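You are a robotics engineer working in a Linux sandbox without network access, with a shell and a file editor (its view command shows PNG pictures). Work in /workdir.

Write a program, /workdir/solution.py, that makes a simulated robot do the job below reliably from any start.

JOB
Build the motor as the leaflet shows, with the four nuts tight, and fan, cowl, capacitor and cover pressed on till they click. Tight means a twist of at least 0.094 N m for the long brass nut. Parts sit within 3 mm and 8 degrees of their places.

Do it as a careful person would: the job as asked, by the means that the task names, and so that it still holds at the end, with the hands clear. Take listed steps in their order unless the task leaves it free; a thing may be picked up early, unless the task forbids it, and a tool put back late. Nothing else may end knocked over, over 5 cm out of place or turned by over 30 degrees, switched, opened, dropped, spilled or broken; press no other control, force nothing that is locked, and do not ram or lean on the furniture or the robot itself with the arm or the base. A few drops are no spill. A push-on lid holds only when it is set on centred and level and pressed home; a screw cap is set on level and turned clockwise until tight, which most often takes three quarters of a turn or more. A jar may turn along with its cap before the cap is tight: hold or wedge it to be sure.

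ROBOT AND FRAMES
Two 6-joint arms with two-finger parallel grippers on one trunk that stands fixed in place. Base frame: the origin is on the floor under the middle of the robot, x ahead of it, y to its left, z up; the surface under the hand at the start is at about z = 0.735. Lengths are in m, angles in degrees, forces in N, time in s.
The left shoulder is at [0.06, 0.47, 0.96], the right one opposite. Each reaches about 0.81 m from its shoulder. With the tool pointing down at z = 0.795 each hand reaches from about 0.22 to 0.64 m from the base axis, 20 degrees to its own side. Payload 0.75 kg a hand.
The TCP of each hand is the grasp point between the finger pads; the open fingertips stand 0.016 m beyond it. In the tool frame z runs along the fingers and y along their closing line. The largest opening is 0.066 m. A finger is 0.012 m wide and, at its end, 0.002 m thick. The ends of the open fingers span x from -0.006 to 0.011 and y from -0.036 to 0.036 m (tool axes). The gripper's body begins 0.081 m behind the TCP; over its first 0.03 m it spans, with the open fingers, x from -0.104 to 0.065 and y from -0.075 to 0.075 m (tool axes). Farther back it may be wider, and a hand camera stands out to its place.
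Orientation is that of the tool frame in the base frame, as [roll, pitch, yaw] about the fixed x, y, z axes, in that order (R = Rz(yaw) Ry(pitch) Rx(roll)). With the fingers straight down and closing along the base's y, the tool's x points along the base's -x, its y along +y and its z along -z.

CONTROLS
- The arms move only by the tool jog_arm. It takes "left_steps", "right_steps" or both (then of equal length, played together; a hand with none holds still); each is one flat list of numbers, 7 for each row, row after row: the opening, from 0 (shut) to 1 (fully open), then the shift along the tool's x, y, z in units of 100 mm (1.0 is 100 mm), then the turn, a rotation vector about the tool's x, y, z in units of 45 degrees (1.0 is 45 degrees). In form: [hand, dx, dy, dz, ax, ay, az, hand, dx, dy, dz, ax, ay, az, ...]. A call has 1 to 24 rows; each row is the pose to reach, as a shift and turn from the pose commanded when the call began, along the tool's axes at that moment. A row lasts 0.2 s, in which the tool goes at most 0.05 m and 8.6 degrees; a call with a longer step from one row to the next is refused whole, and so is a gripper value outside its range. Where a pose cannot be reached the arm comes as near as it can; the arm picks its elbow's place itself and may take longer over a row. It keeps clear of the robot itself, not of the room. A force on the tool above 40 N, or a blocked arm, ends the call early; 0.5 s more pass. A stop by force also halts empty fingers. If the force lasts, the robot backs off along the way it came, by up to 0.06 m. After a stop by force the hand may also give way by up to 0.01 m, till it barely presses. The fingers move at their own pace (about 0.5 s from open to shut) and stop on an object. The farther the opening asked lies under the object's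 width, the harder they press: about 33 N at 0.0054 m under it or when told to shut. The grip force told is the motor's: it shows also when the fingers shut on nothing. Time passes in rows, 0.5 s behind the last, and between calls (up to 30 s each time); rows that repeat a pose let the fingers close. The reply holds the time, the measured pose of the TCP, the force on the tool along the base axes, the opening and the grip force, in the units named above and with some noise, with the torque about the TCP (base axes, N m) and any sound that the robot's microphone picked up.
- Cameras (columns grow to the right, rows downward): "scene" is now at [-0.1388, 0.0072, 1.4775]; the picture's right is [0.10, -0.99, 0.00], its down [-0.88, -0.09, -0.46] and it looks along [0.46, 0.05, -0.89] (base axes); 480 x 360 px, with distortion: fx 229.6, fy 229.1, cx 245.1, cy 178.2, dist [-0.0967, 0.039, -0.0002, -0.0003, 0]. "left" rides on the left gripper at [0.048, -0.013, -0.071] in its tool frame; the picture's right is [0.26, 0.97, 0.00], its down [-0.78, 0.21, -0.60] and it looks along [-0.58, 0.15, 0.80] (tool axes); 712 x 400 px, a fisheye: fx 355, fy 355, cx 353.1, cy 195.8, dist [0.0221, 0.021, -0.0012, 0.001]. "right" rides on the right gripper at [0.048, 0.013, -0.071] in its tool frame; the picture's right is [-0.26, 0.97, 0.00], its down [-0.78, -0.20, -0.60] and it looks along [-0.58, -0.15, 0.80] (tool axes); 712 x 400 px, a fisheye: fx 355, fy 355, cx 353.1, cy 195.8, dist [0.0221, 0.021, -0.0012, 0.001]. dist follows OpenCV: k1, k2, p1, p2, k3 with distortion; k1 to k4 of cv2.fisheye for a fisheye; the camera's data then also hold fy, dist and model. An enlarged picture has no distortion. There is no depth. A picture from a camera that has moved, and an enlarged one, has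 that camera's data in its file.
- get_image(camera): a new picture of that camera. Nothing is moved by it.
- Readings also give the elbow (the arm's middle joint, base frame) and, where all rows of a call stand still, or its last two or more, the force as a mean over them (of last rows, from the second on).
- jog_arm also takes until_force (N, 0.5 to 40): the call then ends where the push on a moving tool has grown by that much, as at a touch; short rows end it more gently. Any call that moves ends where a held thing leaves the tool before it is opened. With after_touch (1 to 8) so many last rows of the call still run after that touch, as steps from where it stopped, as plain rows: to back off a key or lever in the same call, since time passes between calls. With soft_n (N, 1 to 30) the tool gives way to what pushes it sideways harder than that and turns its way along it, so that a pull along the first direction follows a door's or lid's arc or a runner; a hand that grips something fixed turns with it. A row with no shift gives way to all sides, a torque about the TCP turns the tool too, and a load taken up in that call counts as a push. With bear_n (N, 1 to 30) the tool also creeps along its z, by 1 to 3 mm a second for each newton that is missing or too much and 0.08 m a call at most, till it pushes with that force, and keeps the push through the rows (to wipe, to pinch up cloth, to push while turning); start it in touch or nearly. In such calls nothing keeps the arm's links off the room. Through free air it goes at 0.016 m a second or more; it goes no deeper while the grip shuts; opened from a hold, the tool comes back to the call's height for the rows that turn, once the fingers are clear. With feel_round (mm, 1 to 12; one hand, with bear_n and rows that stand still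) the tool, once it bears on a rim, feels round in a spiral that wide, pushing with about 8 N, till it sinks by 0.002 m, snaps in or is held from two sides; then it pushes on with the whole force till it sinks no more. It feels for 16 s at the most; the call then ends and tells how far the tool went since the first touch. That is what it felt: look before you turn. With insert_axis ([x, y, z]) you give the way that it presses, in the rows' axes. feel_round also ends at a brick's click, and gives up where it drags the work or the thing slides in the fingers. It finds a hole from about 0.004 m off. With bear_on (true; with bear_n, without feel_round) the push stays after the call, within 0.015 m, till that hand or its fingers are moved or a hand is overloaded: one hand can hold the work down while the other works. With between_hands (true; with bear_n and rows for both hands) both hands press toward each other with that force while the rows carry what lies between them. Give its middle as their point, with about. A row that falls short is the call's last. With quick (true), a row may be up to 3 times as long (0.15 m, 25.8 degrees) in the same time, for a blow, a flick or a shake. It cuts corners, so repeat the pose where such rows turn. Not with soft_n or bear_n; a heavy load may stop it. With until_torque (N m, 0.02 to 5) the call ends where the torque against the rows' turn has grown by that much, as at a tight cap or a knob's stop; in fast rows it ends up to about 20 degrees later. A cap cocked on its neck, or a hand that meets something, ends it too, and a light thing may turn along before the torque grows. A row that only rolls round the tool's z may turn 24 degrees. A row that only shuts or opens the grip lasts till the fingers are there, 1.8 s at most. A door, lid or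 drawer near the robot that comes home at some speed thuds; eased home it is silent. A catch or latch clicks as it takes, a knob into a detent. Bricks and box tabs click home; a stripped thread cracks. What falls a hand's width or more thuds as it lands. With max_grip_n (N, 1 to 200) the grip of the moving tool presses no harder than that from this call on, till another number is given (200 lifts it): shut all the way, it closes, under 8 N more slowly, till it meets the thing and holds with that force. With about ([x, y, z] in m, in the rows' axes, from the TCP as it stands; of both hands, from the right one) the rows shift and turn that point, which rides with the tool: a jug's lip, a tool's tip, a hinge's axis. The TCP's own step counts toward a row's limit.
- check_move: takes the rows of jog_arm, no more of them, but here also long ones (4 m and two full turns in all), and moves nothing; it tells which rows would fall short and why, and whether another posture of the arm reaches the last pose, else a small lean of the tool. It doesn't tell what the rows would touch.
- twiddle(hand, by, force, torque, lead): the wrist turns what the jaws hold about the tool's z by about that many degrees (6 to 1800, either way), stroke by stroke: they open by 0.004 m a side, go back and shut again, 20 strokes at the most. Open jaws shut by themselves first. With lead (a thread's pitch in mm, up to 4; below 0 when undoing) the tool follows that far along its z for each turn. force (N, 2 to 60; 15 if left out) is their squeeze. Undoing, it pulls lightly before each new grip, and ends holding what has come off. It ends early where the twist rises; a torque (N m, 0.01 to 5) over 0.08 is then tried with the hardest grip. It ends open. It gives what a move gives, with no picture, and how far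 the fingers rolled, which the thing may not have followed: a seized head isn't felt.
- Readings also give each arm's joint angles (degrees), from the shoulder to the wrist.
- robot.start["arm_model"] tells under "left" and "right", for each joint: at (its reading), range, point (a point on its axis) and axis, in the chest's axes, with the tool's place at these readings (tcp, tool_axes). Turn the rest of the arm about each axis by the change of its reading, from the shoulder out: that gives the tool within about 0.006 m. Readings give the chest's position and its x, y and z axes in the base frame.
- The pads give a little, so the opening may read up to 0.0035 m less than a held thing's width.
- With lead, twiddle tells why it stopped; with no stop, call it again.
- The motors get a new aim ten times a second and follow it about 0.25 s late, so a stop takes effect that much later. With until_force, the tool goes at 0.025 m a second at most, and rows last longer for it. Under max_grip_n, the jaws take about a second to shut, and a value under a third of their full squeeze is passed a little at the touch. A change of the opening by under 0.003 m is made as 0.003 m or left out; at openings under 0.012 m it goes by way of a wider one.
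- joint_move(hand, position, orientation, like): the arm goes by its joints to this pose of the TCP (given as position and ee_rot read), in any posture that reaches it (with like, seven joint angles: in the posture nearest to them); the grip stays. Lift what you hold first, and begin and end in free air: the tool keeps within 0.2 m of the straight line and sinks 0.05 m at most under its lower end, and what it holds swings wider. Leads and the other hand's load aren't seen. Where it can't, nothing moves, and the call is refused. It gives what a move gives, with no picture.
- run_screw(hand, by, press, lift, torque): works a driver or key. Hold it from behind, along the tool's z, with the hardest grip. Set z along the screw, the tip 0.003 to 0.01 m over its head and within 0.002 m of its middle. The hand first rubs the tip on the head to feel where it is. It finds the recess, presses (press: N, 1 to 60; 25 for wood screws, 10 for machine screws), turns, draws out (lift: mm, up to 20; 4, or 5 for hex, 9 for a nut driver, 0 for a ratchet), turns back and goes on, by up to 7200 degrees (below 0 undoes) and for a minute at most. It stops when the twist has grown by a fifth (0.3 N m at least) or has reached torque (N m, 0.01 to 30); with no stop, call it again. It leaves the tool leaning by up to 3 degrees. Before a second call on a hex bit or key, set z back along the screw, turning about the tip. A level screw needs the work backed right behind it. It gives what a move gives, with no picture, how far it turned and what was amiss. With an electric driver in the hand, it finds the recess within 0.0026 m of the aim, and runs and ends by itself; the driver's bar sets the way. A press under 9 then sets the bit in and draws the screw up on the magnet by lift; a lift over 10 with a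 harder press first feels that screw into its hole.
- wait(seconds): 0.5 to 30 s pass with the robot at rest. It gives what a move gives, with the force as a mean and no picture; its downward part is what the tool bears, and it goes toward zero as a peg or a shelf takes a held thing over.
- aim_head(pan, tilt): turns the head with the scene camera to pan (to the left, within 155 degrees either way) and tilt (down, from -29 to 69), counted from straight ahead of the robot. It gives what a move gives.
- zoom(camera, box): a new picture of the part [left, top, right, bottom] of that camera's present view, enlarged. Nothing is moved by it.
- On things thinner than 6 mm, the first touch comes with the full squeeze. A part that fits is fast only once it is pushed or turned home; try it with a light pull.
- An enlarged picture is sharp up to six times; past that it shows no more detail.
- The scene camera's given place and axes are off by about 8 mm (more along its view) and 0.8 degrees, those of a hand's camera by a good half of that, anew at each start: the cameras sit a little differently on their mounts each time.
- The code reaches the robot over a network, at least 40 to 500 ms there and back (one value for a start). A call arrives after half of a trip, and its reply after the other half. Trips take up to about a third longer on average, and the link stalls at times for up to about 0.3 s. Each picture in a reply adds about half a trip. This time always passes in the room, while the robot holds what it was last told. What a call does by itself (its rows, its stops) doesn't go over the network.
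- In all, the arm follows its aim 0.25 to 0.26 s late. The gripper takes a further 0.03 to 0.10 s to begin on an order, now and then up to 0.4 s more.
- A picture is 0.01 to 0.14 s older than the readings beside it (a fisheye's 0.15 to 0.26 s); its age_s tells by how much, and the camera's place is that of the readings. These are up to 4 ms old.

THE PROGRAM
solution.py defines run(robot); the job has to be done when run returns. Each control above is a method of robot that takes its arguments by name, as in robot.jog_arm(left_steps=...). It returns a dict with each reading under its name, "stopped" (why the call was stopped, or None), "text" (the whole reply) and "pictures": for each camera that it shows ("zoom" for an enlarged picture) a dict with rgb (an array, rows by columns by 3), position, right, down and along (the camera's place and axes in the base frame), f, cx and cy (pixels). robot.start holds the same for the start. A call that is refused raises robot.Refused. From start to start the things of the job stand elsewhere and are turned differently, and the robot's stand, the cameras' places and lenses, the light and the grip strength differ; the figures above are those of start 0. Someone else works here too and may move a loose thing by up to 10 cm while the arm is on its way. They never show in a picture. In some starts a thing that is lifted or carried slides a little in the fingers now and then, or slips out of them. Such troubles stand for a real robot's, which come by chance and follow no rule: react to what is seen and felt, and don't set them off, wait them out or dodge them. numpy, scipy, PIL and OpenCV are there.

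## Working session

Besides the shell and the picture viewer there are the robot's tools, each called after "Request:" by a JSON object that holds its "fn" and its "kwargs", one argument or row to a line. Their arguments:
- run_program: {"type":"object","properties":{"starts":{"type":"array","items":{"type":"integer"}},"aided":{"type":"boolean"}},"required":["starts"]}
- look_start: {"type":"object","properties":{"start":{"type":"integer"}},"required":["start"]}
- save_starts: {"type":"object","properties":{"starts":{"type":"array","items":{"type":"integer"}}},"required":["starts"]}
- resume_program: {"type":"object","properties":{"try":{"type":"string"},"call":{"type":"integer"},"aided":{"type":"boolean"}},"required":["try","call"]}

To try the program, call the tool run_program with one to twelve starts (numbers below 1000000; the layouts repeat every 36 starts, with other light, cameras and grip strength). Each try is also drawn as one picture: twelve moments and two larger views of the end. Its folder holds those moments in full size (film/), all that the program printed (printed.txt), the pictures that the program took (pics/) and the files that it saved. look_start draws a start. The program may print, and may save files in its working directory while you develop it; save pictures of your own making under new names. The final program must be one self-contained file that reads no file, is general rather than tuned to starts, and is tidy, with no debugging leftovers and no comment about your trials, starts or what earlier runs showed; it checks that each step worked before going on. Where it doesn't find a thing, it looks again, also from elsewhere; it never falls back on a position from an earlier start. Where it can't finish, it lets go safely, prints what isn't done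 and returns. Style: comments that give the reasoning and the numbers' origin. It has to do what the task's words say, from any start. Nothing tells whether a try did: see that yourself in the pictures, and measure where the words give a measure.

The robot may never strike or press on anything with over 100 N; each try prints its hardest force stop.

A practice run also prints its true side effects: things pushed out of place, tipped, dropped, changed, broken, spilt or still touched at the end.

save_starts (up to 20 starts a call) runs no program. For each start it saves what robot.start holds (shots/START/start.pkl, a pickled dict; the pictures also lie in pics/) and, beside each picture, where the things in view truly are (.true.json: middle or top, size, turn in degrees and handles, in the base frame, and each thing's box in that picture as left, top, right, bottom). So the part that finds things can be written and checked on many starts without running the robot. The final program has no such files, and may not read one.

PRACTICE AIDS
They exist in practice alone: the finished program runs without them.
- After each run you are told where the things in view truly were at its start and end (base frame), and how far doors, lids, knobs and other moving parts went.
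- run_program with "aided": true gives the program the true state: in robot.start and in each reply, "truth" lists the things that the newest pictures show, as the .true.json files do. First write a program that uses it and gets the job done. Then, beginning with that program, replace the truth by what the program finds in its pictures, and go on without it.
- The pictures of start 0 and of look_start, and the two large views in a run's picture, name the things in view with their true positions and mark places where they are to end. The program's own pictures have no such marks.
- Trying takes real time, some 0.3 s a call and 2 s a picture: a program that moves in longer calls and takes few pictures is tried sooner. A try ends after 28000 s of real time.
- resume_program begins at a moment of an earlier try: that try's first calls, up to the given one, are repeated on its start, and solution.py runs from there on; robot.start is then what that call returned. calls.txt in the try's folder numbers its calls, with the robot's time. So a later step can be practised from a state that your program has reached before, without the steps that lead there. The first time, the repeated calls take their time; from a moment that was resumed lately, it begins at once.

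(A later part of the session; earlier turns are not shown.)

```bash
cd /workdir; wc -l src/*.py; cat src/m1_geom.py; cat src/m2_vision.py
```

```text
  126 src/m1_geom.py
  291 src/m2_vision.py
  180 src/m3_shapes.py
  281 src/m4_arm.py
  313 src/m5_plan.py
  164 src/m6_find.py
   41 src/m7_setup.py
  204 src/m8_handle.py
 1600 total
import itertools

import cv2
import numpy as np
from scipy.spatial.transform import Rotation

MM = 0.001
DEG = np.pi / 180
UP = np.array([0.0, 0.0, 1.0])


# ---------------------------------------------------------------- poses

def rot_x(a):
    c, s = np.cos(a), np.sin(a)
    return np.array([[1, 0, 0], [0, c, -s], [0, s, c]])


def rot_y(a):
    c, s = np.cos(a), np.sin(a)
    return np.array([[c, 0, s], [0, 1, 0], [-s, 0, c]])


def rot_z(a):
    c, s = np.cos(a), np.sin(a)
    return np.array([[c, -s, 0], [s, c, 0], [0, 0, 1]])


def rot(vector):
    return cv2.Rodrigues(np.asarray(vector, float))[0]


def rot_vector(R):
    return Rotation.from_matrix(R).as_rotvec()


def unit(v):
    v = np.asarray(v, float)
    return v / np.maximum(np.linalg.norm(v, axis=-1, keepdims=True), 1e-12)


def wrap(angle, period=2 * np.pi):
    return (angle + period / 2) % period - period / 2


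def pose(p=(0, 0, 0), R=None):
    T = np.eye(4)
    T[:3, 3] = p
    if R is not None:
        T[:3, :3] = R
    return T


def inverse(T):
    return pose(-T[:3, :3].T @ T[:3, 3], T[:3, :3].T)


def apply(T, points):
    return np.asarray(points, float) @ T[:3, :3].T + T[:3, 3]


def shifted(T, by):
    return pose(T[:3, 3] + by, T[:3, :3])


def nudged(T, step):
    """T shifted by step[:3] and turned about its own origin by step[3:], both in the outer axes."""
    return pose(T[:3, 3] + step[:3], rot(step[3:]) @ T[:3, :3])


def difference(A, B):
    """The step that nudges B into A."""
    return np.r_[A[:3, 3] - B[:3, 3], rot_vector(A[:3, :3] @ B[:3, :3].T)]


def blend(A, B, share):
    return nudged(A, share * difference(B, A))


def tilt_of(T):
    return np.arccos(np.clip(T[2, 2], -1, 1))


def yaw_of(T):
    return np.arctan2(T[1, 0] - T[0, 1], T[0, 0] + T[1, 1])


def tool_axes(heading, lean, over=False):
    """The tool leaning from straight down toward `heading`, its closing line level.

    With `over` it is rolled by half a turn, so that the hand camera looks from above.
    """
    return rot_z(heading) @ rot_y(np.pi - lean) @ rot_z(np.pi * over)


# ---------------------------------------------------------------- the arm's kinematics
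# Lengths as robot.start["arm_model"] gives them. The upper arm has a sideways offset, hence CRANK.

UPPER_ARM, FOREARM, WRIST_TO_TCP, CRANK = 0.30585, 0.300, 0.1997, 11.227 * DEG
SHOULDER = {"left": np.array([0.06, 0.47, 0.96]), "right": np.array([0.06, -0.47, 0.96])}


def forward(side, q):
    upper, fore = q[1] + CRANK, q[1] + q[2]
    wrist = SHOULDER[side] + rot_z(q[0]) @ [UPPER_ARM * np.sin(upper) + FOREARM * np.sin(fore), 0,
                                            UPPER_ARM * np.cos(upper) + FOREARM * np.cos(fore)]
    R = rot_z(q[0]) @ rot_y(fore) @ rot_z(q[3]) @ rot_y(q[4]) @ rot_z(q[5])
    return pose(wrist + WRIST_TO_TCP * R[:, 2], R)


def joints_for(side, T):
    """The elbow-up joint angles for a tool pose, or None where the arm is too short."""
    w = T[:3, 3] - WRIST_TO_TCP * T[:3, 2] - SHOULDER[side]
    c = (w @ w - UPPER_ARM ** 2 - FOREARM ** 2) / (2 * UPPER_ARM * FOREARM)
    if abs(c) >= 1:
        return None
    bend, waist = np.arccos(c), np.arctan2(w[1], w[0])
    upper = np.arctan2(np.hypot(w[0], w[1]), w[2]) - np.arctan2(FOREARM * np.sin(bend), UPPER_ARM + FOREARM * c)
    M = (rot_z(waist) @ rot_y(upper + bend)).T @ T[:3, :3]
    return np.array([waist, upper - CRANK, bend + CRANK, np.arctan2(M[1, 2], M[0, 2]),
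                     np.arccos(np.clip(M[2, 2], -1, 1)), np.arctan2(M[2, 1], -M[2, 0])])


def jacobian(side, q):
    T = forward(side, q)
    return np.column_stack([difference(forward(side, q + d), T) / 1e-5 for d in 1e-5 * np.eye(6)])
# ---------------------------------------------------------------- models of solid things

class Shape:
    """A rigid thing: the edges that a camera sees on it, and the solids that hide edges and block hands.

    All sizes are given in mm. An edge with a radius is a rounded one or a cylinder's wall: it shows
    where the line of sight grazes it.
    """

    def __init__(self):
        self.edges = np.zeros((0, 7))  # point, tangent, signed radius
        self.tubes, self.hulls = [], []

    def edge(self, points, tangents, radius):
        for r in (radius, -radius) if radius else (0,):
            self.edges = np.vstack([self.edges, np.c_[points * MM, unit(tangents), np.full(len(points), r * MM)]])
        return self

    def line(self, a, b, count=10, radius=0):
        a, b = np.array(a, float), np.array(b, float)
        share = (np.arange(count)[:, None] + 0.75) / (count + 0.5)
        return self.edge(a + share * (b - a), np.tile(b - a, (count, 1)), radius)

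    def loop(self, corners, count=10, radius=0):
        for a, b in zip(corners, np.roll(corners, 1, axis=0)):
            self.line(a, b, count, radius)
        return self

    def ring(self, r, z, at=(0, 0), count=40, radius=0):
        a = (np.arange(count) + 0.3) * 2 * np.pi / count
        points = np.c_[at[0] + r * np.cos(a), at[1] + r * np.sin(a), np.full(count, z)]
        return self.edge(points, np.c_[-np.sin(a), np.cos(a), 0 * a], radius)

    def wall(self, r, low, high, at=(0, 0), count=10):
        return self.line((*at, low), (*at, high), count, r)

    def tube(self, inner, outer, low, high, at=(0, 0)):
        self.tubes.append(np.array([*at, inner, outer, low, high]) * MM)
        return self

    def prism(self, outline, low, high):
        """A convex solid on a counter-clockwise outline."""
        outline = np.array(outline, float)[:, :2] * MM
        along = np.roll(outline, -1, axis=0) - outline
        normal = unit(np.c_[along[:, 1], -along[:, 0]])
        self.hulls.append(np.vstack([np.c_[normal, 0 * normal[:, 0], (normal * outline).sum(1)],
                                     [0, 0, 1, high * MM], [0, 0, -1, -low * MM]]))
        return self

    def rounded_block(self, hx, hy, low, high, radius, at=(0, 0), count=16):
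        for z in (low + radius, high - radius):
            self.loop(rectangle(hx - radius, hy - radius, z, at), count, radius)
        self.prism(rectangle(hx - radius, hy - radius, 0, at), low, high)
        return self.prism(rectangle(hx, hy, 0, at), low + radius, high - radius)

    def add(self, other, T):
        """Take in another shape that stands upright at T."""
        R, p = T[:3, :3], T[:3, 3]
        self.edges = np.vstack([self.edges, np.c_[apply(T, other.edges[:, :3]), other.edges[:, 3:6] @ R.T, other.edges[:, 6]]])
        self.tubes += [np.r_[apply(T, [*tube[:2], 0])[:2], tube[2:4], tube[4:] + p[2]] for tube in other.tubes]
        self.hulls += [np.c_[hull[:, :3] @ R.T, hull[:, 3] + hull[:, :3] @ R.T @ p] for hull in other.hulls]
        return self

    def outline(self, eye):
        """The edges' points and tangents as seen from `eye`, both in the shape's own frame."""
        P, T, r = self.edges[:, :3], self.edges[:, 3:6], self.edges[:, 6:]
        out = eye - P
        out -= (out * T).sum(1, keepdims=True) * T
        far = np.maximum(np.linalg.norm(out, axis=1, keepdims=True), np.abs(r) + 1e-6)
        out /= far
        return P + r * r / far * out + r * np.sqrt(1 - (r / far) ** 2) * np.cross(T, out), T

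    def hides(self, P, eye, skin):
        """Which points lie behind the solids, each made thinner by `skin`."""
        D = eye - P
        D = np.where(np.abs(D) < 1e-9, 1e-9, D)
        flat = D[:, 0] ** 2 + D[:, 1] ** 2
        hidden = np.zeros(len(P), bool)
        for x, y, inner, outer, low, high in self.tubes:
            ox, oy = P[:, 0] - x, P[:, 1] - y
            mid = -(ox * D[:, 0] + oy * D[:, 1]) / flat
            miss = (ox * ox + oy * oy) / flat - mid * mid
            half = np.sqrt(np.maximum((outer - skin) ** 2 / flat - miss, 0))
            t0, t1 = (low + skin - P[:, 2]) / D[:, 2], (high - skin - P[:, 2]) / D[:, 2]
            enter = np.maximum(np.maximum(mid - half, np.minimum(t0, t1)), 0)
            leave = np.minimum(np.minimum(mid + half, np.maximum(t0, t1)), 1)
            bore = np.sqrt(np.maximum((inner + skin) ** 2 / flat - miss, 0)) * (inner > 0)
            hidden |= (enter < leave) & ~((mid - bore <= enter) & (leave <= mid + bore))
        for hull in self.hulls:
            speed = D @ hull[:, :3].T
            t = (hull[:, 3] - skin - P @ hull[:, :3].T) / np.where(np.abs(speed) < 1e-12, 1e-12, speed)
            enter = np.where(speed < 0, t, 0).max(1, initial=0)
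            hidden |= enter < np.where(speed >= 0, t, 1).min(1, initial=1)
        return hidden

    def distance(self, P, beyond=np.inf):
        """How far points lie outside the solids (a lower bound near the corners of prisms), up to `beyond`."""
        gap = np.full(len(P), beyond)
        if not len(P):
            return gap
        least, most = P.min(0), P.max(0)
        for x, y, inner, outer, low, high in self.tubes:
            if (least < np.array([x + outer, y + outer, high]) + beyond).all() and (most > np.array([x - outer, y - outer, low]) - beyond).all():
                r = np.hypot(P[:, 0] - x, P[:, 1] - y)
                dr = np.maximum(r - outer, inner - r) if inner else r - outer
                dz = np.maximum(low - P[:, 2], P[:, 2] - high)
                gap = np.minimum(gap, np.where((dr > 0) & (dz > 0), np.hypot(dr, dz), np.maximum(dr, dz)))
        for hull in self.hulls:
            if (np.minimum(hull[:, :3] * least, hull[:, :3] * most).sum(1) - hull[:, 3]).max() < beyond:
                gap = np.minimum(gap, (hull[:, :3] @ P.T - hull[:, 3:]).max(0))
        return gap


def rectangle(hx, hy, z, at=(0, 0)):
    return [(at[0] + sx * hx, at[1] + sy * hy, z) for sx, sy in ((1, 1), (-1, 1), (-1, -1), (1, -1))]


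# ---------------------------------------------------------------- pictures

class View:
    """A picture with its lens, the camera's pose as best known, and what is known to block the sight."""

    def __init__(self, picture, camera=None, blockers=()):
        self.rgb = picture["rgb"]
        self.focal = np.array([picture["f"], picture.get("fy", picture["f"])])
        self.centre = np.array([picture["cx"], picture["cy"]])
        self.model, self.dist = picture.get("model"), picture.get("dist")
        self.given = pose(picture["position"], Rotation.from_matrix(
            np.array([picture["right"], picture["down"], picture["along"]]).T).as_matrix())
        self.camera = self.given if camera is None else camera
        self.blockers = list(blockers)
        # The square root evens out the grain between dark and bright parts.
        self.tone = np.sqrt(self.rgb.astype(np.float32) + 4)
        self._smooth = {}

    def smooth(self, sigma):
        if sigma not in self._smooth:
            self._smooth[sigma] = cv2.GaussianBlur(self.tone, (0, 0), sigma)
        return self._smooth[sigma]

    def project(self, points):
        X = apply(inverse(self.camera), np.atleast_2d(points))
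        if self.model == "fisheye":
            r = np.maximum(np.hypot(X[:, 0], X[:, 1]), 1e-12)
            angle = np.arctan2(r, X[:, 2])
            xy = X[:, :2] * (angle * np.polyval([*self.dist[::-1], 1], angle ** 2) / r)[:, None]
        else:
            xy = X[:, :2] / np.maximum(X[:, 2:], 1e-4)
            if self.model:  # the head camera's tangential terms are under a tenth of a pixel
                xy = xy * np.polyval([self.dist[1], self.dist[0], 1], (xy ** 2).sum(1))[:, None]
        return xy * self.focal + self.centre

    def rays(self, pixels):
        xy = (np.atleast_2d(pixels) - self.centre) / self.focal
        seen = np.maximum(np.linalg.norm(xy, axis=1), 1e-12)
        r = seen
        if self.model:
            terms = [*self.dist[::-1], 1] if self.model == "fisheye" else [self.dist[1], self.dist[0], 1]
            for _ in range(8):
                r = seen / np.polyval(terms, r * r)
        angle = r if self.model == "fisheye" else np.arctan(r)
        return np.c_[xy * (np.sin(angle) / seen)[:, None], np.cos(angle)] @ self.camera[:3, :3].T

    def on_level(self, pixels, z):
        eye, rays = self.camera[:3, 3], self.rays(pixels)
        return eye + rays * ((z - eye[2]) / np.minimum(rays[:, 2], -1e-3))[:, None]

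    def pixels_per_metre(self, point):
        X = apply(inverse(self.camera), point)
        return self.focal[0] / (np.linalg.norm(X) if self.model == "fisheye" else max(X[2], 0.02))

    def contains(self, pixels, margin=3):
        height, width = self.rgb.shape[:2]
        return ((pixels >= margin) & (pixels <= [width - 1 - margin, height - 1 - margin])).all(-1)

    def blocked(self, points, skin=-1.0 * MM):
        hidden = np.zeros(len(points), bool)
        for shape, T in self.blockers:
            back = inverse(T)
            hidden |= shape.hides(apply(back, points), apply(back, self.camera[:3, 3]), skin)
        return hidden

    def outline(self, shape, T):
        """The visible edge points of a shape at T: in space, in the picture, and the normals there."""
        eye = apply(inverse(T), self.camera[:3, 3])
        P, tangent = shape.outline(eye)
        seen = ~shape.hides(P, eye, 0.1 * MM)
        P, tangent = apply(T, P[seen]), tangent[seen] @ T[:3, :3].T
        uv = self.project(P)
        seen = self.contains(uv) & ~self.blocked(P)
        P, uv = P[seen], uv[seen]
        along = unit(self.project(P + 1e-4 * tangent[seen]) - uv)
        return P, uv, np.c_[along[:, 1], -along[:, 0]]

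    def edges_near(self, uv, normal, reach):
        """For each point, the offset along its normal (pixels) and the strength of the likeliest edge."""
        steps = np.arange(-reach - 1.5, reach + 1.6, 0.5)
        across = np.c_[-normal[:, 1], normal[:, 0]]
        profile = sum(sample(self.smooth(0.9), (uv + k * across)[:, None] + steps[:, None] * normal[:, None])
                      for k in (-1.5, 0, 1.5)) / 3
        slope, steps = np.linalg.norm(profile[:, 2:] - profile[:, :-2], axis=2), steps[1:-1]
        middle = slope[:, 1:-1]
        merit = np.where((middle >= slope[:, :-2]) & (middle > slope[:, 2:]),
                         np.sqrt(middle) * np.exp(-(steps[1:-1] / reach) ** 2), 0)
        i, j = np.arange(len(uv)), merit.argmax(1) + 1
        a, b, c = slope[i, j - 1], slope[i, j], slope[i, j + 1]
        offset = steps[j] + 0.25 * np.clip((a - c) / np.minimum(a - 2 * b + c, -1e-6), -1, 1)
        return offset, b * (merit.max(1) > 0)

    def edge_fit(self, uv, normal, sigma):
        """0 to 1 for each point: is there an edge that runs the expected way?"""
        key = ("slopes", sigma)
        if key not in self._smooth:
            gx, gy = (cv2.Sobel(self.smooth(sigma), cv2.CV_32F, k, 1 - k, scale=sigma / 8) for k in (1, 0))
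            xx, xy, yy = (gx * gx).sum(2), (gx * gy).sum(2), (gy * gy).sum(2)
            # Doubled angle, as light-to-dark and dark-to-light count alike; 0.2 is a faint but real edge.
            self._smooth[key] = np.dstack([xx - yy, 2 * xy]) / (xx + yy + 0.2 ** 2)[..., None]
        doubled = np.stack([normal[..., 0] ** 2 - normal[..., 1] ** 2, 2 * normal[..., 0] * normal[..., 1]], -1)
        agree = (sample(self._smooth[key], uv, cv2.BORDER_CONSTANT) * doubled).sum(-1)
        return np.maximum(agree, 0) ** 2


def sample(image, pixels, border=cv2.BORDER_REPLICATE):
    """Bilinear samples at an array of pixel positions of two or three dimensions."""
    grid = np.asarray(pixels, np.float32)
    out = cv2.remap(image, grid if grid.ndim == 3 else grid[None], None, cv2.INTER_LINEAR, borderMode=border)
    return out if grid.ndim == 3 else out[0]


# ---------------------------------------------------------------- fitting models to pictures

def seek(view, shape, guesses, radius, grain, level=True):
    """Slide each guessed pose over the picture, `radius` metres at most; return the best pose and its score.

    The pose found keeps its height if `level`, else its distance from the camera.
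    """
    best = (guesses[0], 0.0)
    for T in guesses:
        P, uv, normal = view.outline(shape, T)
        if len(P) < 12:
            continue
        keep = slice(None, None, 1 + len(P) // 250)
        middle = P.mean(0)
        scale = view.pixels_per_metre(middle)
        step = float(np.clip(round(grain * scale), 1, 6))
        ticks = np.arange(-int(radius * scale / step), int(radius * scale / step) + 1) * step
        shifts = np.array([s for s in itertools.product(ticks, ticks) if np.hypot(*s) <= radius * scale])
        scores = np.concatenate([view.edge_fit(uv[keep] + part[:, None], normal[keep], step).mean(1)
                                 for part in np.array_split(shifts, 1 + len(shifts) // 4000)])
        if scores.max() > best[1]:
            pixel, eye = view.project(middle) + shifts[scores.argmax()], view.camera[:3, 3]
            there = (view.on_level(pixel, middle[2]) if level
                     else eye + view.rays(pixel) * np.linalg.norm(middle - eye))[0]
            best = (shifted(T, there - middle), scores.max())
    return best


def fit(items, T, spread, reaches, prior=None):
    """Refine a pose on the edges of (view, shape) pairs.

    `spread` gives the standard deviations of shift and turn about `prior` (or T); `reaches` how far
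    (metres) edges are sought in each round. Returns the pose and the share of edge points that agree.
    """
    prior = T if prior is None else prior
    stiff = np.diag(1 / np.square(spread))
    agree = 0.0
    for reach in reaches:
        rows, misses, trust, slack = [], [], [], []
        for view, shape in items:
            P, uv, normal = view.outline(shape, T)
            if len(P) < 6:
                continue
            scale = view.pixels_per_metre(P.mean(0))
            offset, strength = view.edges_near(uv, normal, max(reach * scale, 2.0))
            pull = np.column_stack([((view.project(P + d) - uv) * normal).sum(1) / 1e-4 for d in 1e-4 * np.eye(3)])
            rows.append(np.c_[pull, np.cross(P - T[:3, 3], pull)] / scale)
            misses.append(offset / scale)
            trust.append(np.clip((strength - 0.1) / 0.4, 0, 1))
            slack.append(np.full(len(P), max(reach / 3, 0.6 / scale)))
        if not rows:
            return T, 0.0
        J, miss, trust, slack = (np.concatenate(x) for x in (rows, misses, trust, slack))
        step = np.zeros(6)
        for _ in range(4):
            weight = trust / (1 + ((miss - J @ step) / slack) ** 2) ** 2
            # Neighbouring points share the model's errors: all together count as 40 points good to 0.15 mm.
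            weight = weight * min(1, 40 / max(weight.sum(), 1e-9)) / np.maximum(0.15 * MM, slack / 3) ** 2
            step = np.linalg.solve(J.T * weight @ J + stiff, J.T @ (weight * miss) - stiff @ difference(T, prior))
        T = nudged(T, step)
        agree = np.mean((np.abs(miss - J @ step) < 1.5 * slack) & (trust > 0.2))
    return T, agree
```

```bash
cd /workdir; cat src/m3_shapes.py
```

```text
def fingers(width):
    """Both fingers in the tool frame, `width` (m) apart. Only the three sharp outlines of each are edges."""
    shape, h = Shape(), width / MM / 2
    for s in (1, -1):
        shape.line((8.5, s * h, 16), (-1.25, s * h, 16), 10)
        shape.line((-1.25, s * h, 16), (-15.7, s * (h + 3.95), -24), 20)
        shape.line((8.5, s * (h + 2.1), 16), (14.5, s * (h + 15.2), -14), 20)
    return shape


def finger_solids(width):
    shape, h = Shape(), width / 2
    for s in (1, -1):
        # Each face as a normal and a point on it: inner, outer, the two flanks, tip, root.
        faces = [((0, -s, -0.099), (0, s * h, 16 * MM)), ((0, s, 0.437), (0, s * (h + 2.1 * MM), 16 * MM)),
                 ((1, 0, 0.2), (8.5 * MM, 0, 16 * MM)), ((-1, 0, 0.361), (-1.25 * MM, 0, 16 * MM)),
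                 ((0, 0, 1), (0, 0, 16 * MM)), ((0, 0, -1), (0, 0, -60 * MM))]
        shape.hulls.append(np.array([[*unit(n), unit(n) @ p] for n, p in faces]))
    return shape


ROD, ROD_TOP, FLANGE_TOP, SEAT_TOP = 28.0, 131.9, 41.65, 51.2
CUP, CUP_TOP, BOX, BOX_TOP = (0, 72.0), 27.85, (0, -69.85), 34.0


def motor_base():
    shape = Shape().rounded_block(50, 95, 0, 8.1, 2.25, count=20).tube(0, 28, 0, 34)
    shape.loop(rectangle(36.85, 36.85, FLANGE_TOP), 14).loop(rectangle(36.85, 36.85, 34), 10)
    shape.prism(rectangle(36.85, 36.85, 0), 34, FLANGE_TOP)
    for x, y, _ in rectangle(ROD, ROD, 0):
        shape.wall(2.9, FLANGE_TOP + 2, ROD_TOP - 2, (x, y), 14).ring(2, ROD_TOP, (x, y), 10)
        shape.tube(0, 2.9, FLANGE_TOP, ROD_TOP - 1, (x, y))
    for x, y, _ in rectangle(40.05, 84.6, 0):  # bolt heads
        shape.ring(3.75, 11.05, (x, y), 10)
    shape.ring(25.4, 46.75).ring(23.6, 46.75).tube(23.6, 25.4, FLANGE_TOP, 46.75)  # spigot
    shape.ring(16.3, SEAT_TOP).ring(13.1, SEAT_TOP).tube(13.1, 16.3, FLANGE_TOP, SEAT_TOP).ring(6.5, 41.75, count=20)
    shape.ring(15.85, CUP_TOP, CUP, 24).ring(13.8, CUP_TOP, CUP, 24).wall(15.85, 8.1, CUP_TOP, CUP, 5)
    shape.tube(13.8, 15.85, 8.1, CUP_TOP, CUP)
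    shape.loop(rectangle(23.6, 17.55, BOX_TOP - 1.4, BOX), 10, 1.4)
    return shape.prism(rectangle(25, 18.95, 0, BOX), 8.1, BOX_TOP - 1.4)


BASE = motor_base()


def hexagon(z):
    return [(7.45 * np.cos(a), 7.45 * np.sin(a), z) for a in np.radians(np.arange(0, 360, 60))]


def nut_shape():
    shape = Shape().prism(hexagon(0), 0, 18)
    for z in (0, 18):
        shape.loop(hexagon(z), 5).ring(3.35, z, count=18)
    for a, b in zip(hexagon(0), hexagon(18)):
        shape.line(a, b, 7)
    return shape


def rotor_shape():
    shape = Shape().ring(3.75, 127, count=20).ring(5, 125.8, count=20).wall(5, 88, 125, count=20).wall(5, 2, 32, count=12)
    shape.ring(6.9, 85.6, count=20).ring(8.4, 82, count=20).ring(14.25, 81.8).ring(14.4, 38.7).wall(15.4, 44, 77, count=16)
    return shape.tube(0, 5, 1, 125.8).tube(0, 14.25, 38.7, 81.8).tube(0, 15.4, 43.3, 77.3)


def shield_shape():
    shape = Shape().ring(5.9, 24, count=24).ring(25.6, 24).ring(26.6, 23.1).ring(29.9, 16).ring(29.9, 10.3)
    shape.wall(26.6, 16, 23, count=3).tube(5.9, 26.6, 3, 23.1).tube(5.9, 29.9, 10.3, 16).tube(5.9, 16.3, 0, 24)
    for x, y, _ in rectangle(ROD, ROD, 0):
        shape.ring(8, 16, (x, y), 20).ring(3.55, 16, (x, y), 14).ring(8, 10.3, (x, y), 20).tube(3.55, 8, 10.3, 16, (x, y))
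    return shape


def fan_shape():
    shape = Shape().ring(25, 1.5, count=60).ring(9, 13.1, count=30).ring(8.05, 14.1, count=30).tube(0, 25, 0, 1.5).tube(0, 9, 0, 13.1)
    for R in (rot_z(blade * 40 * DEG) for blade in range(9)):
        for side in (0.9, -0.9):
            shape.line(R @ [10, side, 12.4], R @ [24.8, side, 12.4], 5)
        shape.line(R @ [24.8, 0, 2], R @ [24.8, 0, 12.4], 3).prism(np.array(rectangle(7.9, 0.9, 0, (16.9, 0))) @ R.T, 0, 12.4)
    return shape


def cowl_shape():
    shape = Shape().ring(30, 0, count=60).wall(30, 0, 33, count=14).tube(27, 30, 0, 33).tube(0, 30, 31, 33)
    for r in (30, 27, 23.3, 21, 17.8, 15.5, 12.3, 10.1, 6.9):  # the grille
        shape.ring(r, 32.95, count=int(1.5 * r))
    return shape


def spring_shape():
    """A thin ring with three waves."""
    shape, a = Shape().tube(8.6, 12.7, 0.5, 1.5), np.arange(60) * 6 * DEG
    for r, wave in ((12.68, 0.47), (8.58, 0.40)):
        shape.edge(np.c_[r * np.cos(a), r * np.sin(a), 1 + wave * np.cos(3 * a)],
                    np.c_[-r * np.sin(a), r * np.cos(a), -3 * wave * np.sin(3 * a)], 0)
    return shape


# Colours as the logarithms of red and of blue over green, less those of the tray's wood (which takes out a
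# camera's colour cast); then a tolerance, and the least share of a part's picture that has the colour.
GREY, TEAL, BLACK = (-0.135, 0.265, 0.05, 0.14), (-0.64, 0.19, 0.15, 0.2), (-0.16, 0.33, 0.08, 0.4)
BRASS, GOLD, ORANGE = (0.22, -0.66, 0.2, 0.2), (0.05, -0.35, 0.1, 0.15), (0.5, -0.5, 0.15, 0.2)
BLUE_BAND = (-0.37, 0.82, 0.17, 0.04)


class Kind:
    """A kind of part, its frame at the middle of its foot.

    `fold`: its symmetry about z (0 if round). `grip`: the height of the fingertips when they hold it; if it is
    `flat`, that of their lower corners. `holds`: the ways to take it, each as the hand's heading (degrees, None
    for any), the width between the pads and how far ahead of the axis they touch. `squeeze`: the grip force.
    `weight`: in N, where it matters. `lies`: it can rest on its side.
    """

    def __init__(self, name, shape, colour, radius, height, grip, holds, fold=0, flat=False, squeeze=200, weight=0.0, lies=False):
        self.name, self.shape, self.colour, self.holds, self.fold = name, shape, colour, holds, fold
        self.flat, self.squeeze, self.weight, self.lies = flat, squeeze, weight, lies
        self.radius, self.height, self.grip = radius * MM, height * MM, grip * MM
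        self.middle, self.size = np.array([0, 0, self.height / 2]), np.hypot(self.radius, self.height / 2)
        round_ = np.arange(0, 360, 22.5) * DEG
        self.hull = np.vstack([shape.edges[shape.edges[:, 6] == 0, :3], shape.outline((0, 0, 1))[0]]
                              + [np.c_[x + r * np.cos(round_), y + r * np.sin(round_), np.full(16, z)]
                                 for x, y, _, r, low, high in shape.tubes for z in (low, high)])


SPRING = Kind("wave spring", spring_shape(), GOLD, 13, 2, -1.5, [(None, 25.4, 0)], fold=3, flat=True, squeeze=12)
BEARING = Kind("bearing", Shape().ring(12.75, 8, count=50).ring(11.05, 8, count=50).ring(7.07, 8).ring(5.85, 8, count=30)
               .ring(5.15, 7.25, count=30).ring(12.9, 0.6, count=50).wall(12.9, 1, 7.5, count=5).tube(5.15, 12.9, 0.6, 7.9),
               GREY, 13, 8, 4.8, [(None, 25.8, 0)], flat=True, squeeze=20)
STATOR = Kind("stator", Shape().ring(30, 72, count=70).ring(28, 72).ring(27, 71, count=60).ring(30, 0, count=70).ring(17.2, 56)
              .wall(30, 0, 72, count=24).tube(27, 30, 0, 71).tube(17.2, 27, 14, 56),
              TEAL, 30, 72, 62, [(None, 60, 0)], weight=4.3, lies=True)
ROTOR = Kind("rotor", rotor_shape(), GREY, 15.5, 127, 112, [(None, 10, 0)], weight=2.2, lies=True)
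SHIELD = Kind("top end shield", shield_shape(), GREY, 47.6, 24, 18.5, [(None, 53.2, 0)], fold=4, flat=True)
WASHER = Kind("washer", Shape().ring(7.35, 2).ring(3.55, 2, count=30).ring(7.5, 0.2).tube(3.55, 7.4, 0.2, 2),
              GREY, 7.5, 2, -1.5, [(None, 15, 0)], flat=True, squeeze=12)
NUT = Kind("nut", nut_shape(), BRASS, 7.5, 18, 11.5, [(0, 12.9, 0)], fold=6, lies=True)
SLINGER = Kind("slinger ring", Shape().ring(10, 5, count=50).ring(5.9, 5, count=30).ring(5.05, 4.3, count=30).ring(10, 0.1, count=50)
               .wall(10, 0, 5, count=3).tube(5.05, 10, 0.1, 5), ORANGE, 10, 5, 1.5, [(None, 20, 0)], flat=True, squeeze=12)
# Of nine blades none are opposite, so the fan is taken by one of them.
FAN = Kind("fan", fan_shape(), GREY, 25, 14, 4.5, [(180, 1.8, -23.5)], fold=9, flat=True)
COWL = Kind("cowl", cowl_shape(), TEAL, 30, 33, 24, [(None, 60, 0)], squeeze=20, lies=True)
CAPACITOR = Kind("capacitor", Shape().ring(10.95, 52.3).ring(12.5, 50.9).ring(12.5, 40).ring(12.5, 30.1).ring(12.5, 1.5)
                 .wall(12.5, 2, 50, count=20).tube(0, 12.5, 1.5, 50.9),
                 BLUE_BAND, 12.5, 52.3, 40, [(None, 25, 0)], squeeze=20, lies=True)
COVER = Kind("cover", Shape().rounded_block(24.9, 18.9, 6.4, 16.4, 1.2, count=14).loop(rectangle(21.3, 15.3, 0.3), 8)
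             .prism(rectangle(21.3, 15.3, 0), 0.3, 6.4), BLACK, 31, 16.4, 9.5, [(0, 37.8, 0), (90, 49.8, 0)], fold=2, flat=True, squeeze=20)
KIT = {STATOR: 1, COWL: 1, COVER: 1, SHIELD: 1, FAN: 1, ROTOR: 1, CAPACITOR: 1, NUT: 4, BEARING: 2, SLINGER: 1, SPRING: 1, WASHER: 4}


class Part:
    def __init__(self, kind, T):
        self.kind, self.pose, self.fitted = kind, T, False

    @property
    def middle(self):
        return apply(self.pose, self.kind.middle)


# The kit's tray, 12 mm thick, with its holders at fixed places about the motor (mm).
TRAY, TABLE, TABLE_FRONT = ((-175, -440), (155, 440)), -12 * MM, -230 * MM
NESTS = [(SPRING, (-125, 160, 8)), (BEARING, (-125, 220, 6)), (BEARING, (-125, 280, 6)), (SLINGER, (85, 280, 6))]
NESTS += [(WASHER, (-130, -150 - 48 * k, 8)) for k in range(4)]
ROTOR_STAND = (-26, 277)


def fixtures():
    shape = Shape().tube(5.4, 19, 0, 34.6, ROTOR_STAND)
    for kind, (x, y, z) in NESTS:
        if kind in (SPRING, WASHER):
            shape.prism(rectangle(kind.radius / MM + 6, 0.42 * kind.radius / MM, 0, (x, y)), 0, z)
        else:
            shape.tube(0, 6, 0, z, (x, y))
    for y in (435, -435):  # handles
        shape.prism(rectangle(72, 10, 0, (-10, y)), 0, 40)
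    return shape


FIXTURES = fixtures()
# The tray's solid ends a little under its top, so that it hides nothing that lies on it.
TRAY_SHAPE = Shape().loop(rectangle(165, 440, 0, (-10, 0)), 60).prism(rectangle(163, 438, 0, (-10, 0)), -12, -1.5)
```

```bash
cd /workdir; cat src/m4_arm.py
```

```text
# ---------------------------------------------------------------- the arms
# All poses from here on are in the bench frame: origin on the motor's axis at the tray's top, axes
# along the motor base's edges.

class Trouble(Exception):
    """A step did not go as planned."""


class Link:
    """The robot, with its latest readings."""

    def __init__(self, robot):
        self.robot, self.readings = robot, robot.start

    def call(self, control, **arguments):
        try:
            reply = getattr(self.robot, control)(**arguments)
        except self.robot.Refused as refusal:
            raise Trouble(f"{control} was refused: {refusal}") from refusal
        if "left_position" in reply:
            self.readings = reply
        odd = {k: v for k, v in reply.items() if k not in self.robot.start and k != "truth" and not any(w in k for w in ("allow a turn", "it has an f", "mean force"))}  # DEV
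        if odd: print("   !", control, odd)  # DEV
        return reply

    def picture(self, camera, box=None):
        if box is None:
            return self.call("get_image", camera=camera)["pictures"][camera]
        return self.call("zoom", camera=camera, box=[int(round(x)) for x in box])["pictures"]["zoom"]


class Geometry:
    """Where a hand truly is for given joint readings.

    The readings are off by a constant for each joint; besides, the arm's foot and the fingers sit a
    little beside their nominal places. These 18 numbers are fitted to views of the motor base.
    """

    SPREAD = np.r_[[3 * DEG] * 6, [15 * MM] * 3, 0.6 * DEG, 0.6 * DEG, 2 * DEG, [1 * MM] * 3, [0.4 * DEG] * 3]

    def __init__(self, side, stand):
        self.side, self.stand, self.fixes = side, stand, []
        self._set(np.zeros(18))

    def _set(self, numbers):
        self.numbers, shoulder = numbers, pose(SHOULDER[self.side])
        self.foot = self.stand @ nudged(shoulder, numbers[6:12]) @ inverse(shoulder)
        self.tip = nudged(np.eye(4), numbers[12:])

    def tool(self, q):
        return self.foot @ forward(self.side, q + self.numbers[:6]) @ self.tip

    def joints(self, T):
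        q = joints_for(self.side, inverse(self.foot) @ T @ inverse(self.tip))
        return None if q is None else q - self.numbers[:6]

    def add_fix(self, q, T):
        """Refit with one more observation: the tool was at T when the joints read q."""
        self.fixes.append((q, T))
        weight = np.ones(len(self.fixes))

        def misses(numbers):
            self._set(numbers)
            # A fix is good to about 0.2 mm and 0.06 degrees.
            return np.array([difference(self.tool(a), b) for a, b in self.fixes]) / np.repeat([0.2 * MM, 0.06 * DEG], 3)

        numbers = self.numbers
        for round_ in range(4):
            now = misses(numbers)
            if round_ > 1 and len(self.fixes) > 3:
                weight = 1 / (1 + (now ** 2).mean(1) / 4)
            J = np.stack([(misses(numbers + d) - now) / 1e-6 for d in 1e-6 * np.eye(18)], -1) * weight[:, None, None]
            J, now = J.reshape(-1, 18), (now * weight[:, None]).ravel()
            numbers = numbers - np.linalg.solve(J.T @ J + np.diag(self.SPREAD ** -2), J.T @ now + numbers / self.SPREAD ** 2)
        self._set(numbers)


class Arm:
    """One arm, moved in terms of its joints, because that is where its friction acts."""

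    # A joint stays put until its command is this far ahead (half the dead band, measured by reversing it).
    PLAY = np.array([0.30, 0.72, 0.42, 0.08, 0.09, 0.22]) * DEG
    STIFFNESS = np.array([43, 140, 170, 60, 70, 10])  # N m per radian
    FIRMNESS = np.array([43, 270, 230, 90, 100, 13])
    JAWS = 0.066

    def __init__(self, link, side, stand):
        self.link, self.side, self.geometry = link, side, Geometry(side, stand)
        self.aim, self.way, self.opening = self.q, np.zeros(6), 1.0
        self.offset = np.zeros(3)  # what the last fine approach had to add to its command
        self.lens = View(link.robot.start["pictures"][side])
        self.given_eye = inverse(self.read) @ self.lens.given
        self.eye = self.given_eye  # the camera's true pose in the tool frame
        self.load, self.held = None, None  # the part in the fingers, and its pose in the tool frame

    def reading(self, name):
        return self.link.readings[f"{self.side}_{name}"]

    @property
    def read(self):
        return pose(self.reading("position"), Rotation.from_euler("xyz", self.reading("ee_rot"), degrees=True).as_matrix())

    @property
    def q(self):
        return joints_for(self.side, self.read)

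    @property
    def tool(self):
        return self.geometry.tool(self.q)

    @property
    def width(self):
        return self.reading("gripper_width")

    @property
    def borne(self):
        """The upward force on the tool."""
        return self.reading("contact_force")[2]

    def sag(self, q, weight=None):
        """The middle of each joint's dead band: how far gravity pulls it from its command (fitted to readings)."""
        weight = (self.load.kind.weight if self.load else 0) if weight is None else weight
        upper, fore = np.sin(q[1] + CRANK), np.sin(q[1] + q[2])
        J, R = jacobian(self.side, q), forward(self.side, q)[:3, :3]
        hand, housing = (-np.cross(J[3:].T, R[:, k])[:, 2] for k in (2, 0))
        own = (np.array([0, 0.97 * upper + 0.52 * fore, 0.62 * fore, 0, 0, 0])
               + hand * [0, 0.07, 0.13, 0.31, 0.35, 0] + housing * [0, 0, 0, -0.12, 0, 0.53])
        return own * DEG - weight * J[2] / self.STIFFNESS

    def send(self, aims, openings=None, **options):
        """Command the joints through `aims`, a row or more each; returns why the move was stopped, if it was."""
        path, jaws = [self.aim], [self.opening]
        for aim, opening in zip(aims, openings or [self.opening] * len(aims)):
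            step = difference(forward(self.side, aim), forward(self.side, path[-1]))
            parts = 1 + int(max(np.linalg.norm(step[:3]) / 0.046, np.linalg.norm(step[3:]) / (8.4 * DEG)))
            path += list(np.linspace(path[-1], aim, parts + 1)[1:])
            jaws += [opening] * parts
        for first in range(1, len(path), 24):
            back = inverse(forward(self.side, path[first - 1]))
            steps = [difference(back @ forward(self.side, aim), np.eye(4)) for aim in path[first:first + 24]]
            rows = [float(x) for opening, step in zip(jaws[first:], steps)
                    for x in (opening, *step[:3] / 0.1, *step[3:] / (45 * DEG))]
            reply = self.link.call("jog_arm", **{self.side + "_steps": rows}, **options)
            self.aim, self.opening = path[first + len(steps) - 1], jaws[first + len(steps) - 1]
            if reply["stopped"]:
                self.aim, self.way = self.q, np.zeros(6)
                return reply["stopped"]
        return None

    def drive(self, aims, openings=None):
        """As send, where no stop is expected."""
        stopped = self.send(aims, openings)
        if stopped:
            raise Trouble(f"the {self.side} arm was stopped: {stopped}")

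    def aims_for(self, path, before=None):
        """Commands that lead each joint by its play in the direction that it is to go."""
        aims, before = [], self.q if before is None else before
        for q in path:
            self.way = np.where(np.abs(q - before) > 0.008 * DEG, np.sign(q - before), self.way)
            aims.append(q - self.sag(q) + self.PLAY * self.way)
            before = q
        return aims

    def follow(self, path, hold=0):
        """Move along a list of joint angles."""
        aims = self.aims_for(path)
        self.drive(aims + aims[-1:] * hold)

    def postures(self, poses):
        path = [self.geometry.joints(T) for T in poses]
        if any(q is None for q in path):
            raise Trouble(f"out of the {self.side} arm's reach")
        return path

    def swing(self, q, hold=0):
        """Go to joint angles `q`, slowly at both ends, so that the arm neither flings its load nor overshoots."""
        start = self.q
        poses = [forward(self.side, a) for a in np.linspace(start, q, 6)]
        steps = np.array([difference(a, b) for a, b in zip(poses[1:], poses)])
        rows = 2 + int(1.3 * max(np.linalg.norm(steps[:, :3], axis=1).sum() / 0.046,
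                                 np.linalg.norm(steps[:, 3:], axis=1).sum() / (8.2 * DEG)))
        self.follow([start + (q - start) * share for share in eased(rows)], hold)

    def glide(self, T, step=15 * MM, hold=0):
        """Go to T along a straight line, in rows of about `step` metres."""
        start = self.tool
        way = difference(T, start)
        rows = 1 + int(max(np.linalg.norm(way[:3]) / step, np.linalg.norm(way[3:]) / (5 * DEG)))
        self.follow(self.postures([blend(start, T, share) for share in eased(rows)]), hold)

    def run_along(self, T, way, stations):
        """Pass through T shifted by each of `stations` (mm) along `way`; the first is where the hand is meant to be now."""
        path = self.postures([shifted(T, self.offset + station * MM * way) for station in stations])
        # A joint that hardly moves gets little lead, or it would be pulled along.
        self.way = np.tanh((path[-1] - path[0]) / abs(stations[-1] - stations[0]) / (0.006 * DEG))
        self.drive([q - self.sag(q) + self.PLAY * self.way for q in path[1:]])

    def close_in(self, T, point, way=UP, within=0.6 * MM, depth_counts=0.0):
        """Bring `point` (tool frame) to where it is with the tool at T, coming from the direction `way`.

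        Small corrections from rest drown in the joints' friction. So the hand comes on a slight slant that keeps
        every big joint going one way, learns its offset on the first half, and starts over if it ends too far off.
        """
        target = apply(T, point)
        aside = np.cross(UP, unit((target - apply(self.geometry.foot, SHOULDER[self.side])) * [1, 1, 0]))
        across = unit(np.cross(aside, way))
        slants = [way + 0.11 * (aside * (1 if (apply(self.tool, point) - target) @ aside > 0 else -1) + k * across) for k in (0, 1, -1)]
        end, *starts = self.postures([T] + [shifted(T, 12 * MM * slant) for slant in slants])
        slant = slants[np.argmax([min(2 * abs(q - end)[1], abs(q - end)[2], 0.9 * DEG) for q in starts])]
        self.offset = np.zeros(3)
        for attempt in range(4):
            self.glide(shifted(T, self.offset + 26 * MM * slant), 10 * MM)
            self.run_along(T, slant, (26, 22.5, 19.5, 17, 15, 14))
            first = apply(self.tool, point) - target - 14 * MM * slant
            if attempt == 0:
                self.offset -= 0.6 * first
            self.run_along(T, slant, (14, 11, 8.5, 6, 4, 2.3, 1, 0))
            miss = apply(self.tool, point) - target
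            self.link.robot.note("close_in", first=first, miss=miss, axes=np.array([aside, across, way]), slant=slant, q=self.q, side=self.side, attempt=attempt, offset=self.offset.copy())  # DEV
            if miss @ way > 7 * MM:
                self.glide(shifted(T, 26 * MM * slant), 10 * MM)
                raise Trouble(f"something is in the {self.side} hand's way")
            if np.linalg.norm(miss - (1 - depth_counts) * (miss @ way) * way) < within * (1 + attempt / 3):
                return
            self.offset -= 0.5 * miss

    def bear(self, point, force):
        """Command the joints so far past their angles that `point` (tool frame) presses down with `force` newtons."""
        q = self.q
        J, lever = jacobian(self.side, q), forward(self.side, q)[:3, :3] @ point
        torque = -force * (J[2] + np.cross(J[3:].T, lever)[:, 2])
        self.way = np.clip(torque / self.FIRMNESS / self.PLAY, -1, 1)
        aim = q - self.sag(q, 0) + torque / self.FIRMNESS + self.PLAY * self.way
        self.drive(list(np.linspace(self.aim, aim, 4)[1:]) + [aim])
        self.link.robot.note("bear", q=q, aim=aim, point=point, force=force, side=self.side)  # DEV

    def set_jaws(self, width, **options):
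        self.opening = float(np.clip(width / self.JAWS, 0, 1))
        return self.send([self.aim], **options)

    def look(self, at=None, size=0.05):
        """A picture from the hand camera: all of it, or an enlarged square of `size` metres about a point."""
        box = None
        if at is not None:
            lens, (height, width) = self.lens, self.lens.rgb.shape[:2]
            lens.camera = self.tool @ self.eye
            half = float(np.clip(size * lens.pixels_per_metre(at) / 2, width / 12, height / 2 - 1))
            middle = np.clip(lens.project(at)[0], half, [width - half, height - half])
            box = [*(middle - half), *(middle + half)]
        view = View(self.link.picture(self.side, box))
        view.q = joints_for(self.side, view.given @ inverse(self.given_eye))
        view.tool = self.geometry.tool(view.q)
        view.camera = view.tool @ self.eye
        view.blockers = [(finger_solids(self.width), view.tool)]
        return view

    def find_fingers(self):
        """Measure how the camera sits on the hand, from the fingers' outlines at two openings."""
        self.link.call("wait", seconds=0.5)
        items = []
        for width in (self.JAWS, 0.6 * self.JAWS):
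            self.set_jaws(width)
            self.link.call("wait", seconds=0.5)
            view = View(self.link.picture(self.side, [180, 40, 530, 390]))
            view.camera = self.given_eye = inverse(self.read) @ view.given
            items.append((view, fingers(self.width)))
        self.set_jaws(self.JAWS)
        for view, _ in items:
            view.camera = self.given_eye
        guesses = [pose(self.given_eye[:3, 2] * depth * MM) for depth in range(-12, 13, 2)]
        T, _ = seek(*items[0], guesses, 12 * MM, 0.5 * MM, level=False)
        T, agree = fit(items, T, np.repeat([10 * MM, 0.4 * DEG], 3), np.array([2, 1.5, 1, 0.6, 0.4, 0.4]) * MM, np.eye(4))
        self.eye = inverse(T) @ self.given_eye
        return agree


def eased(rows):
    """Shares of a way for each of so many rows: a slow start and a slow end."""
    t = np.arange(1, rows + 1) / rows
    return t - 0.3 * np.sin(2 * np.pi * t) / (2 * np.pi) - 0.25 * np.sin(4 * np.pi * t) / (4 * np.pi)
```

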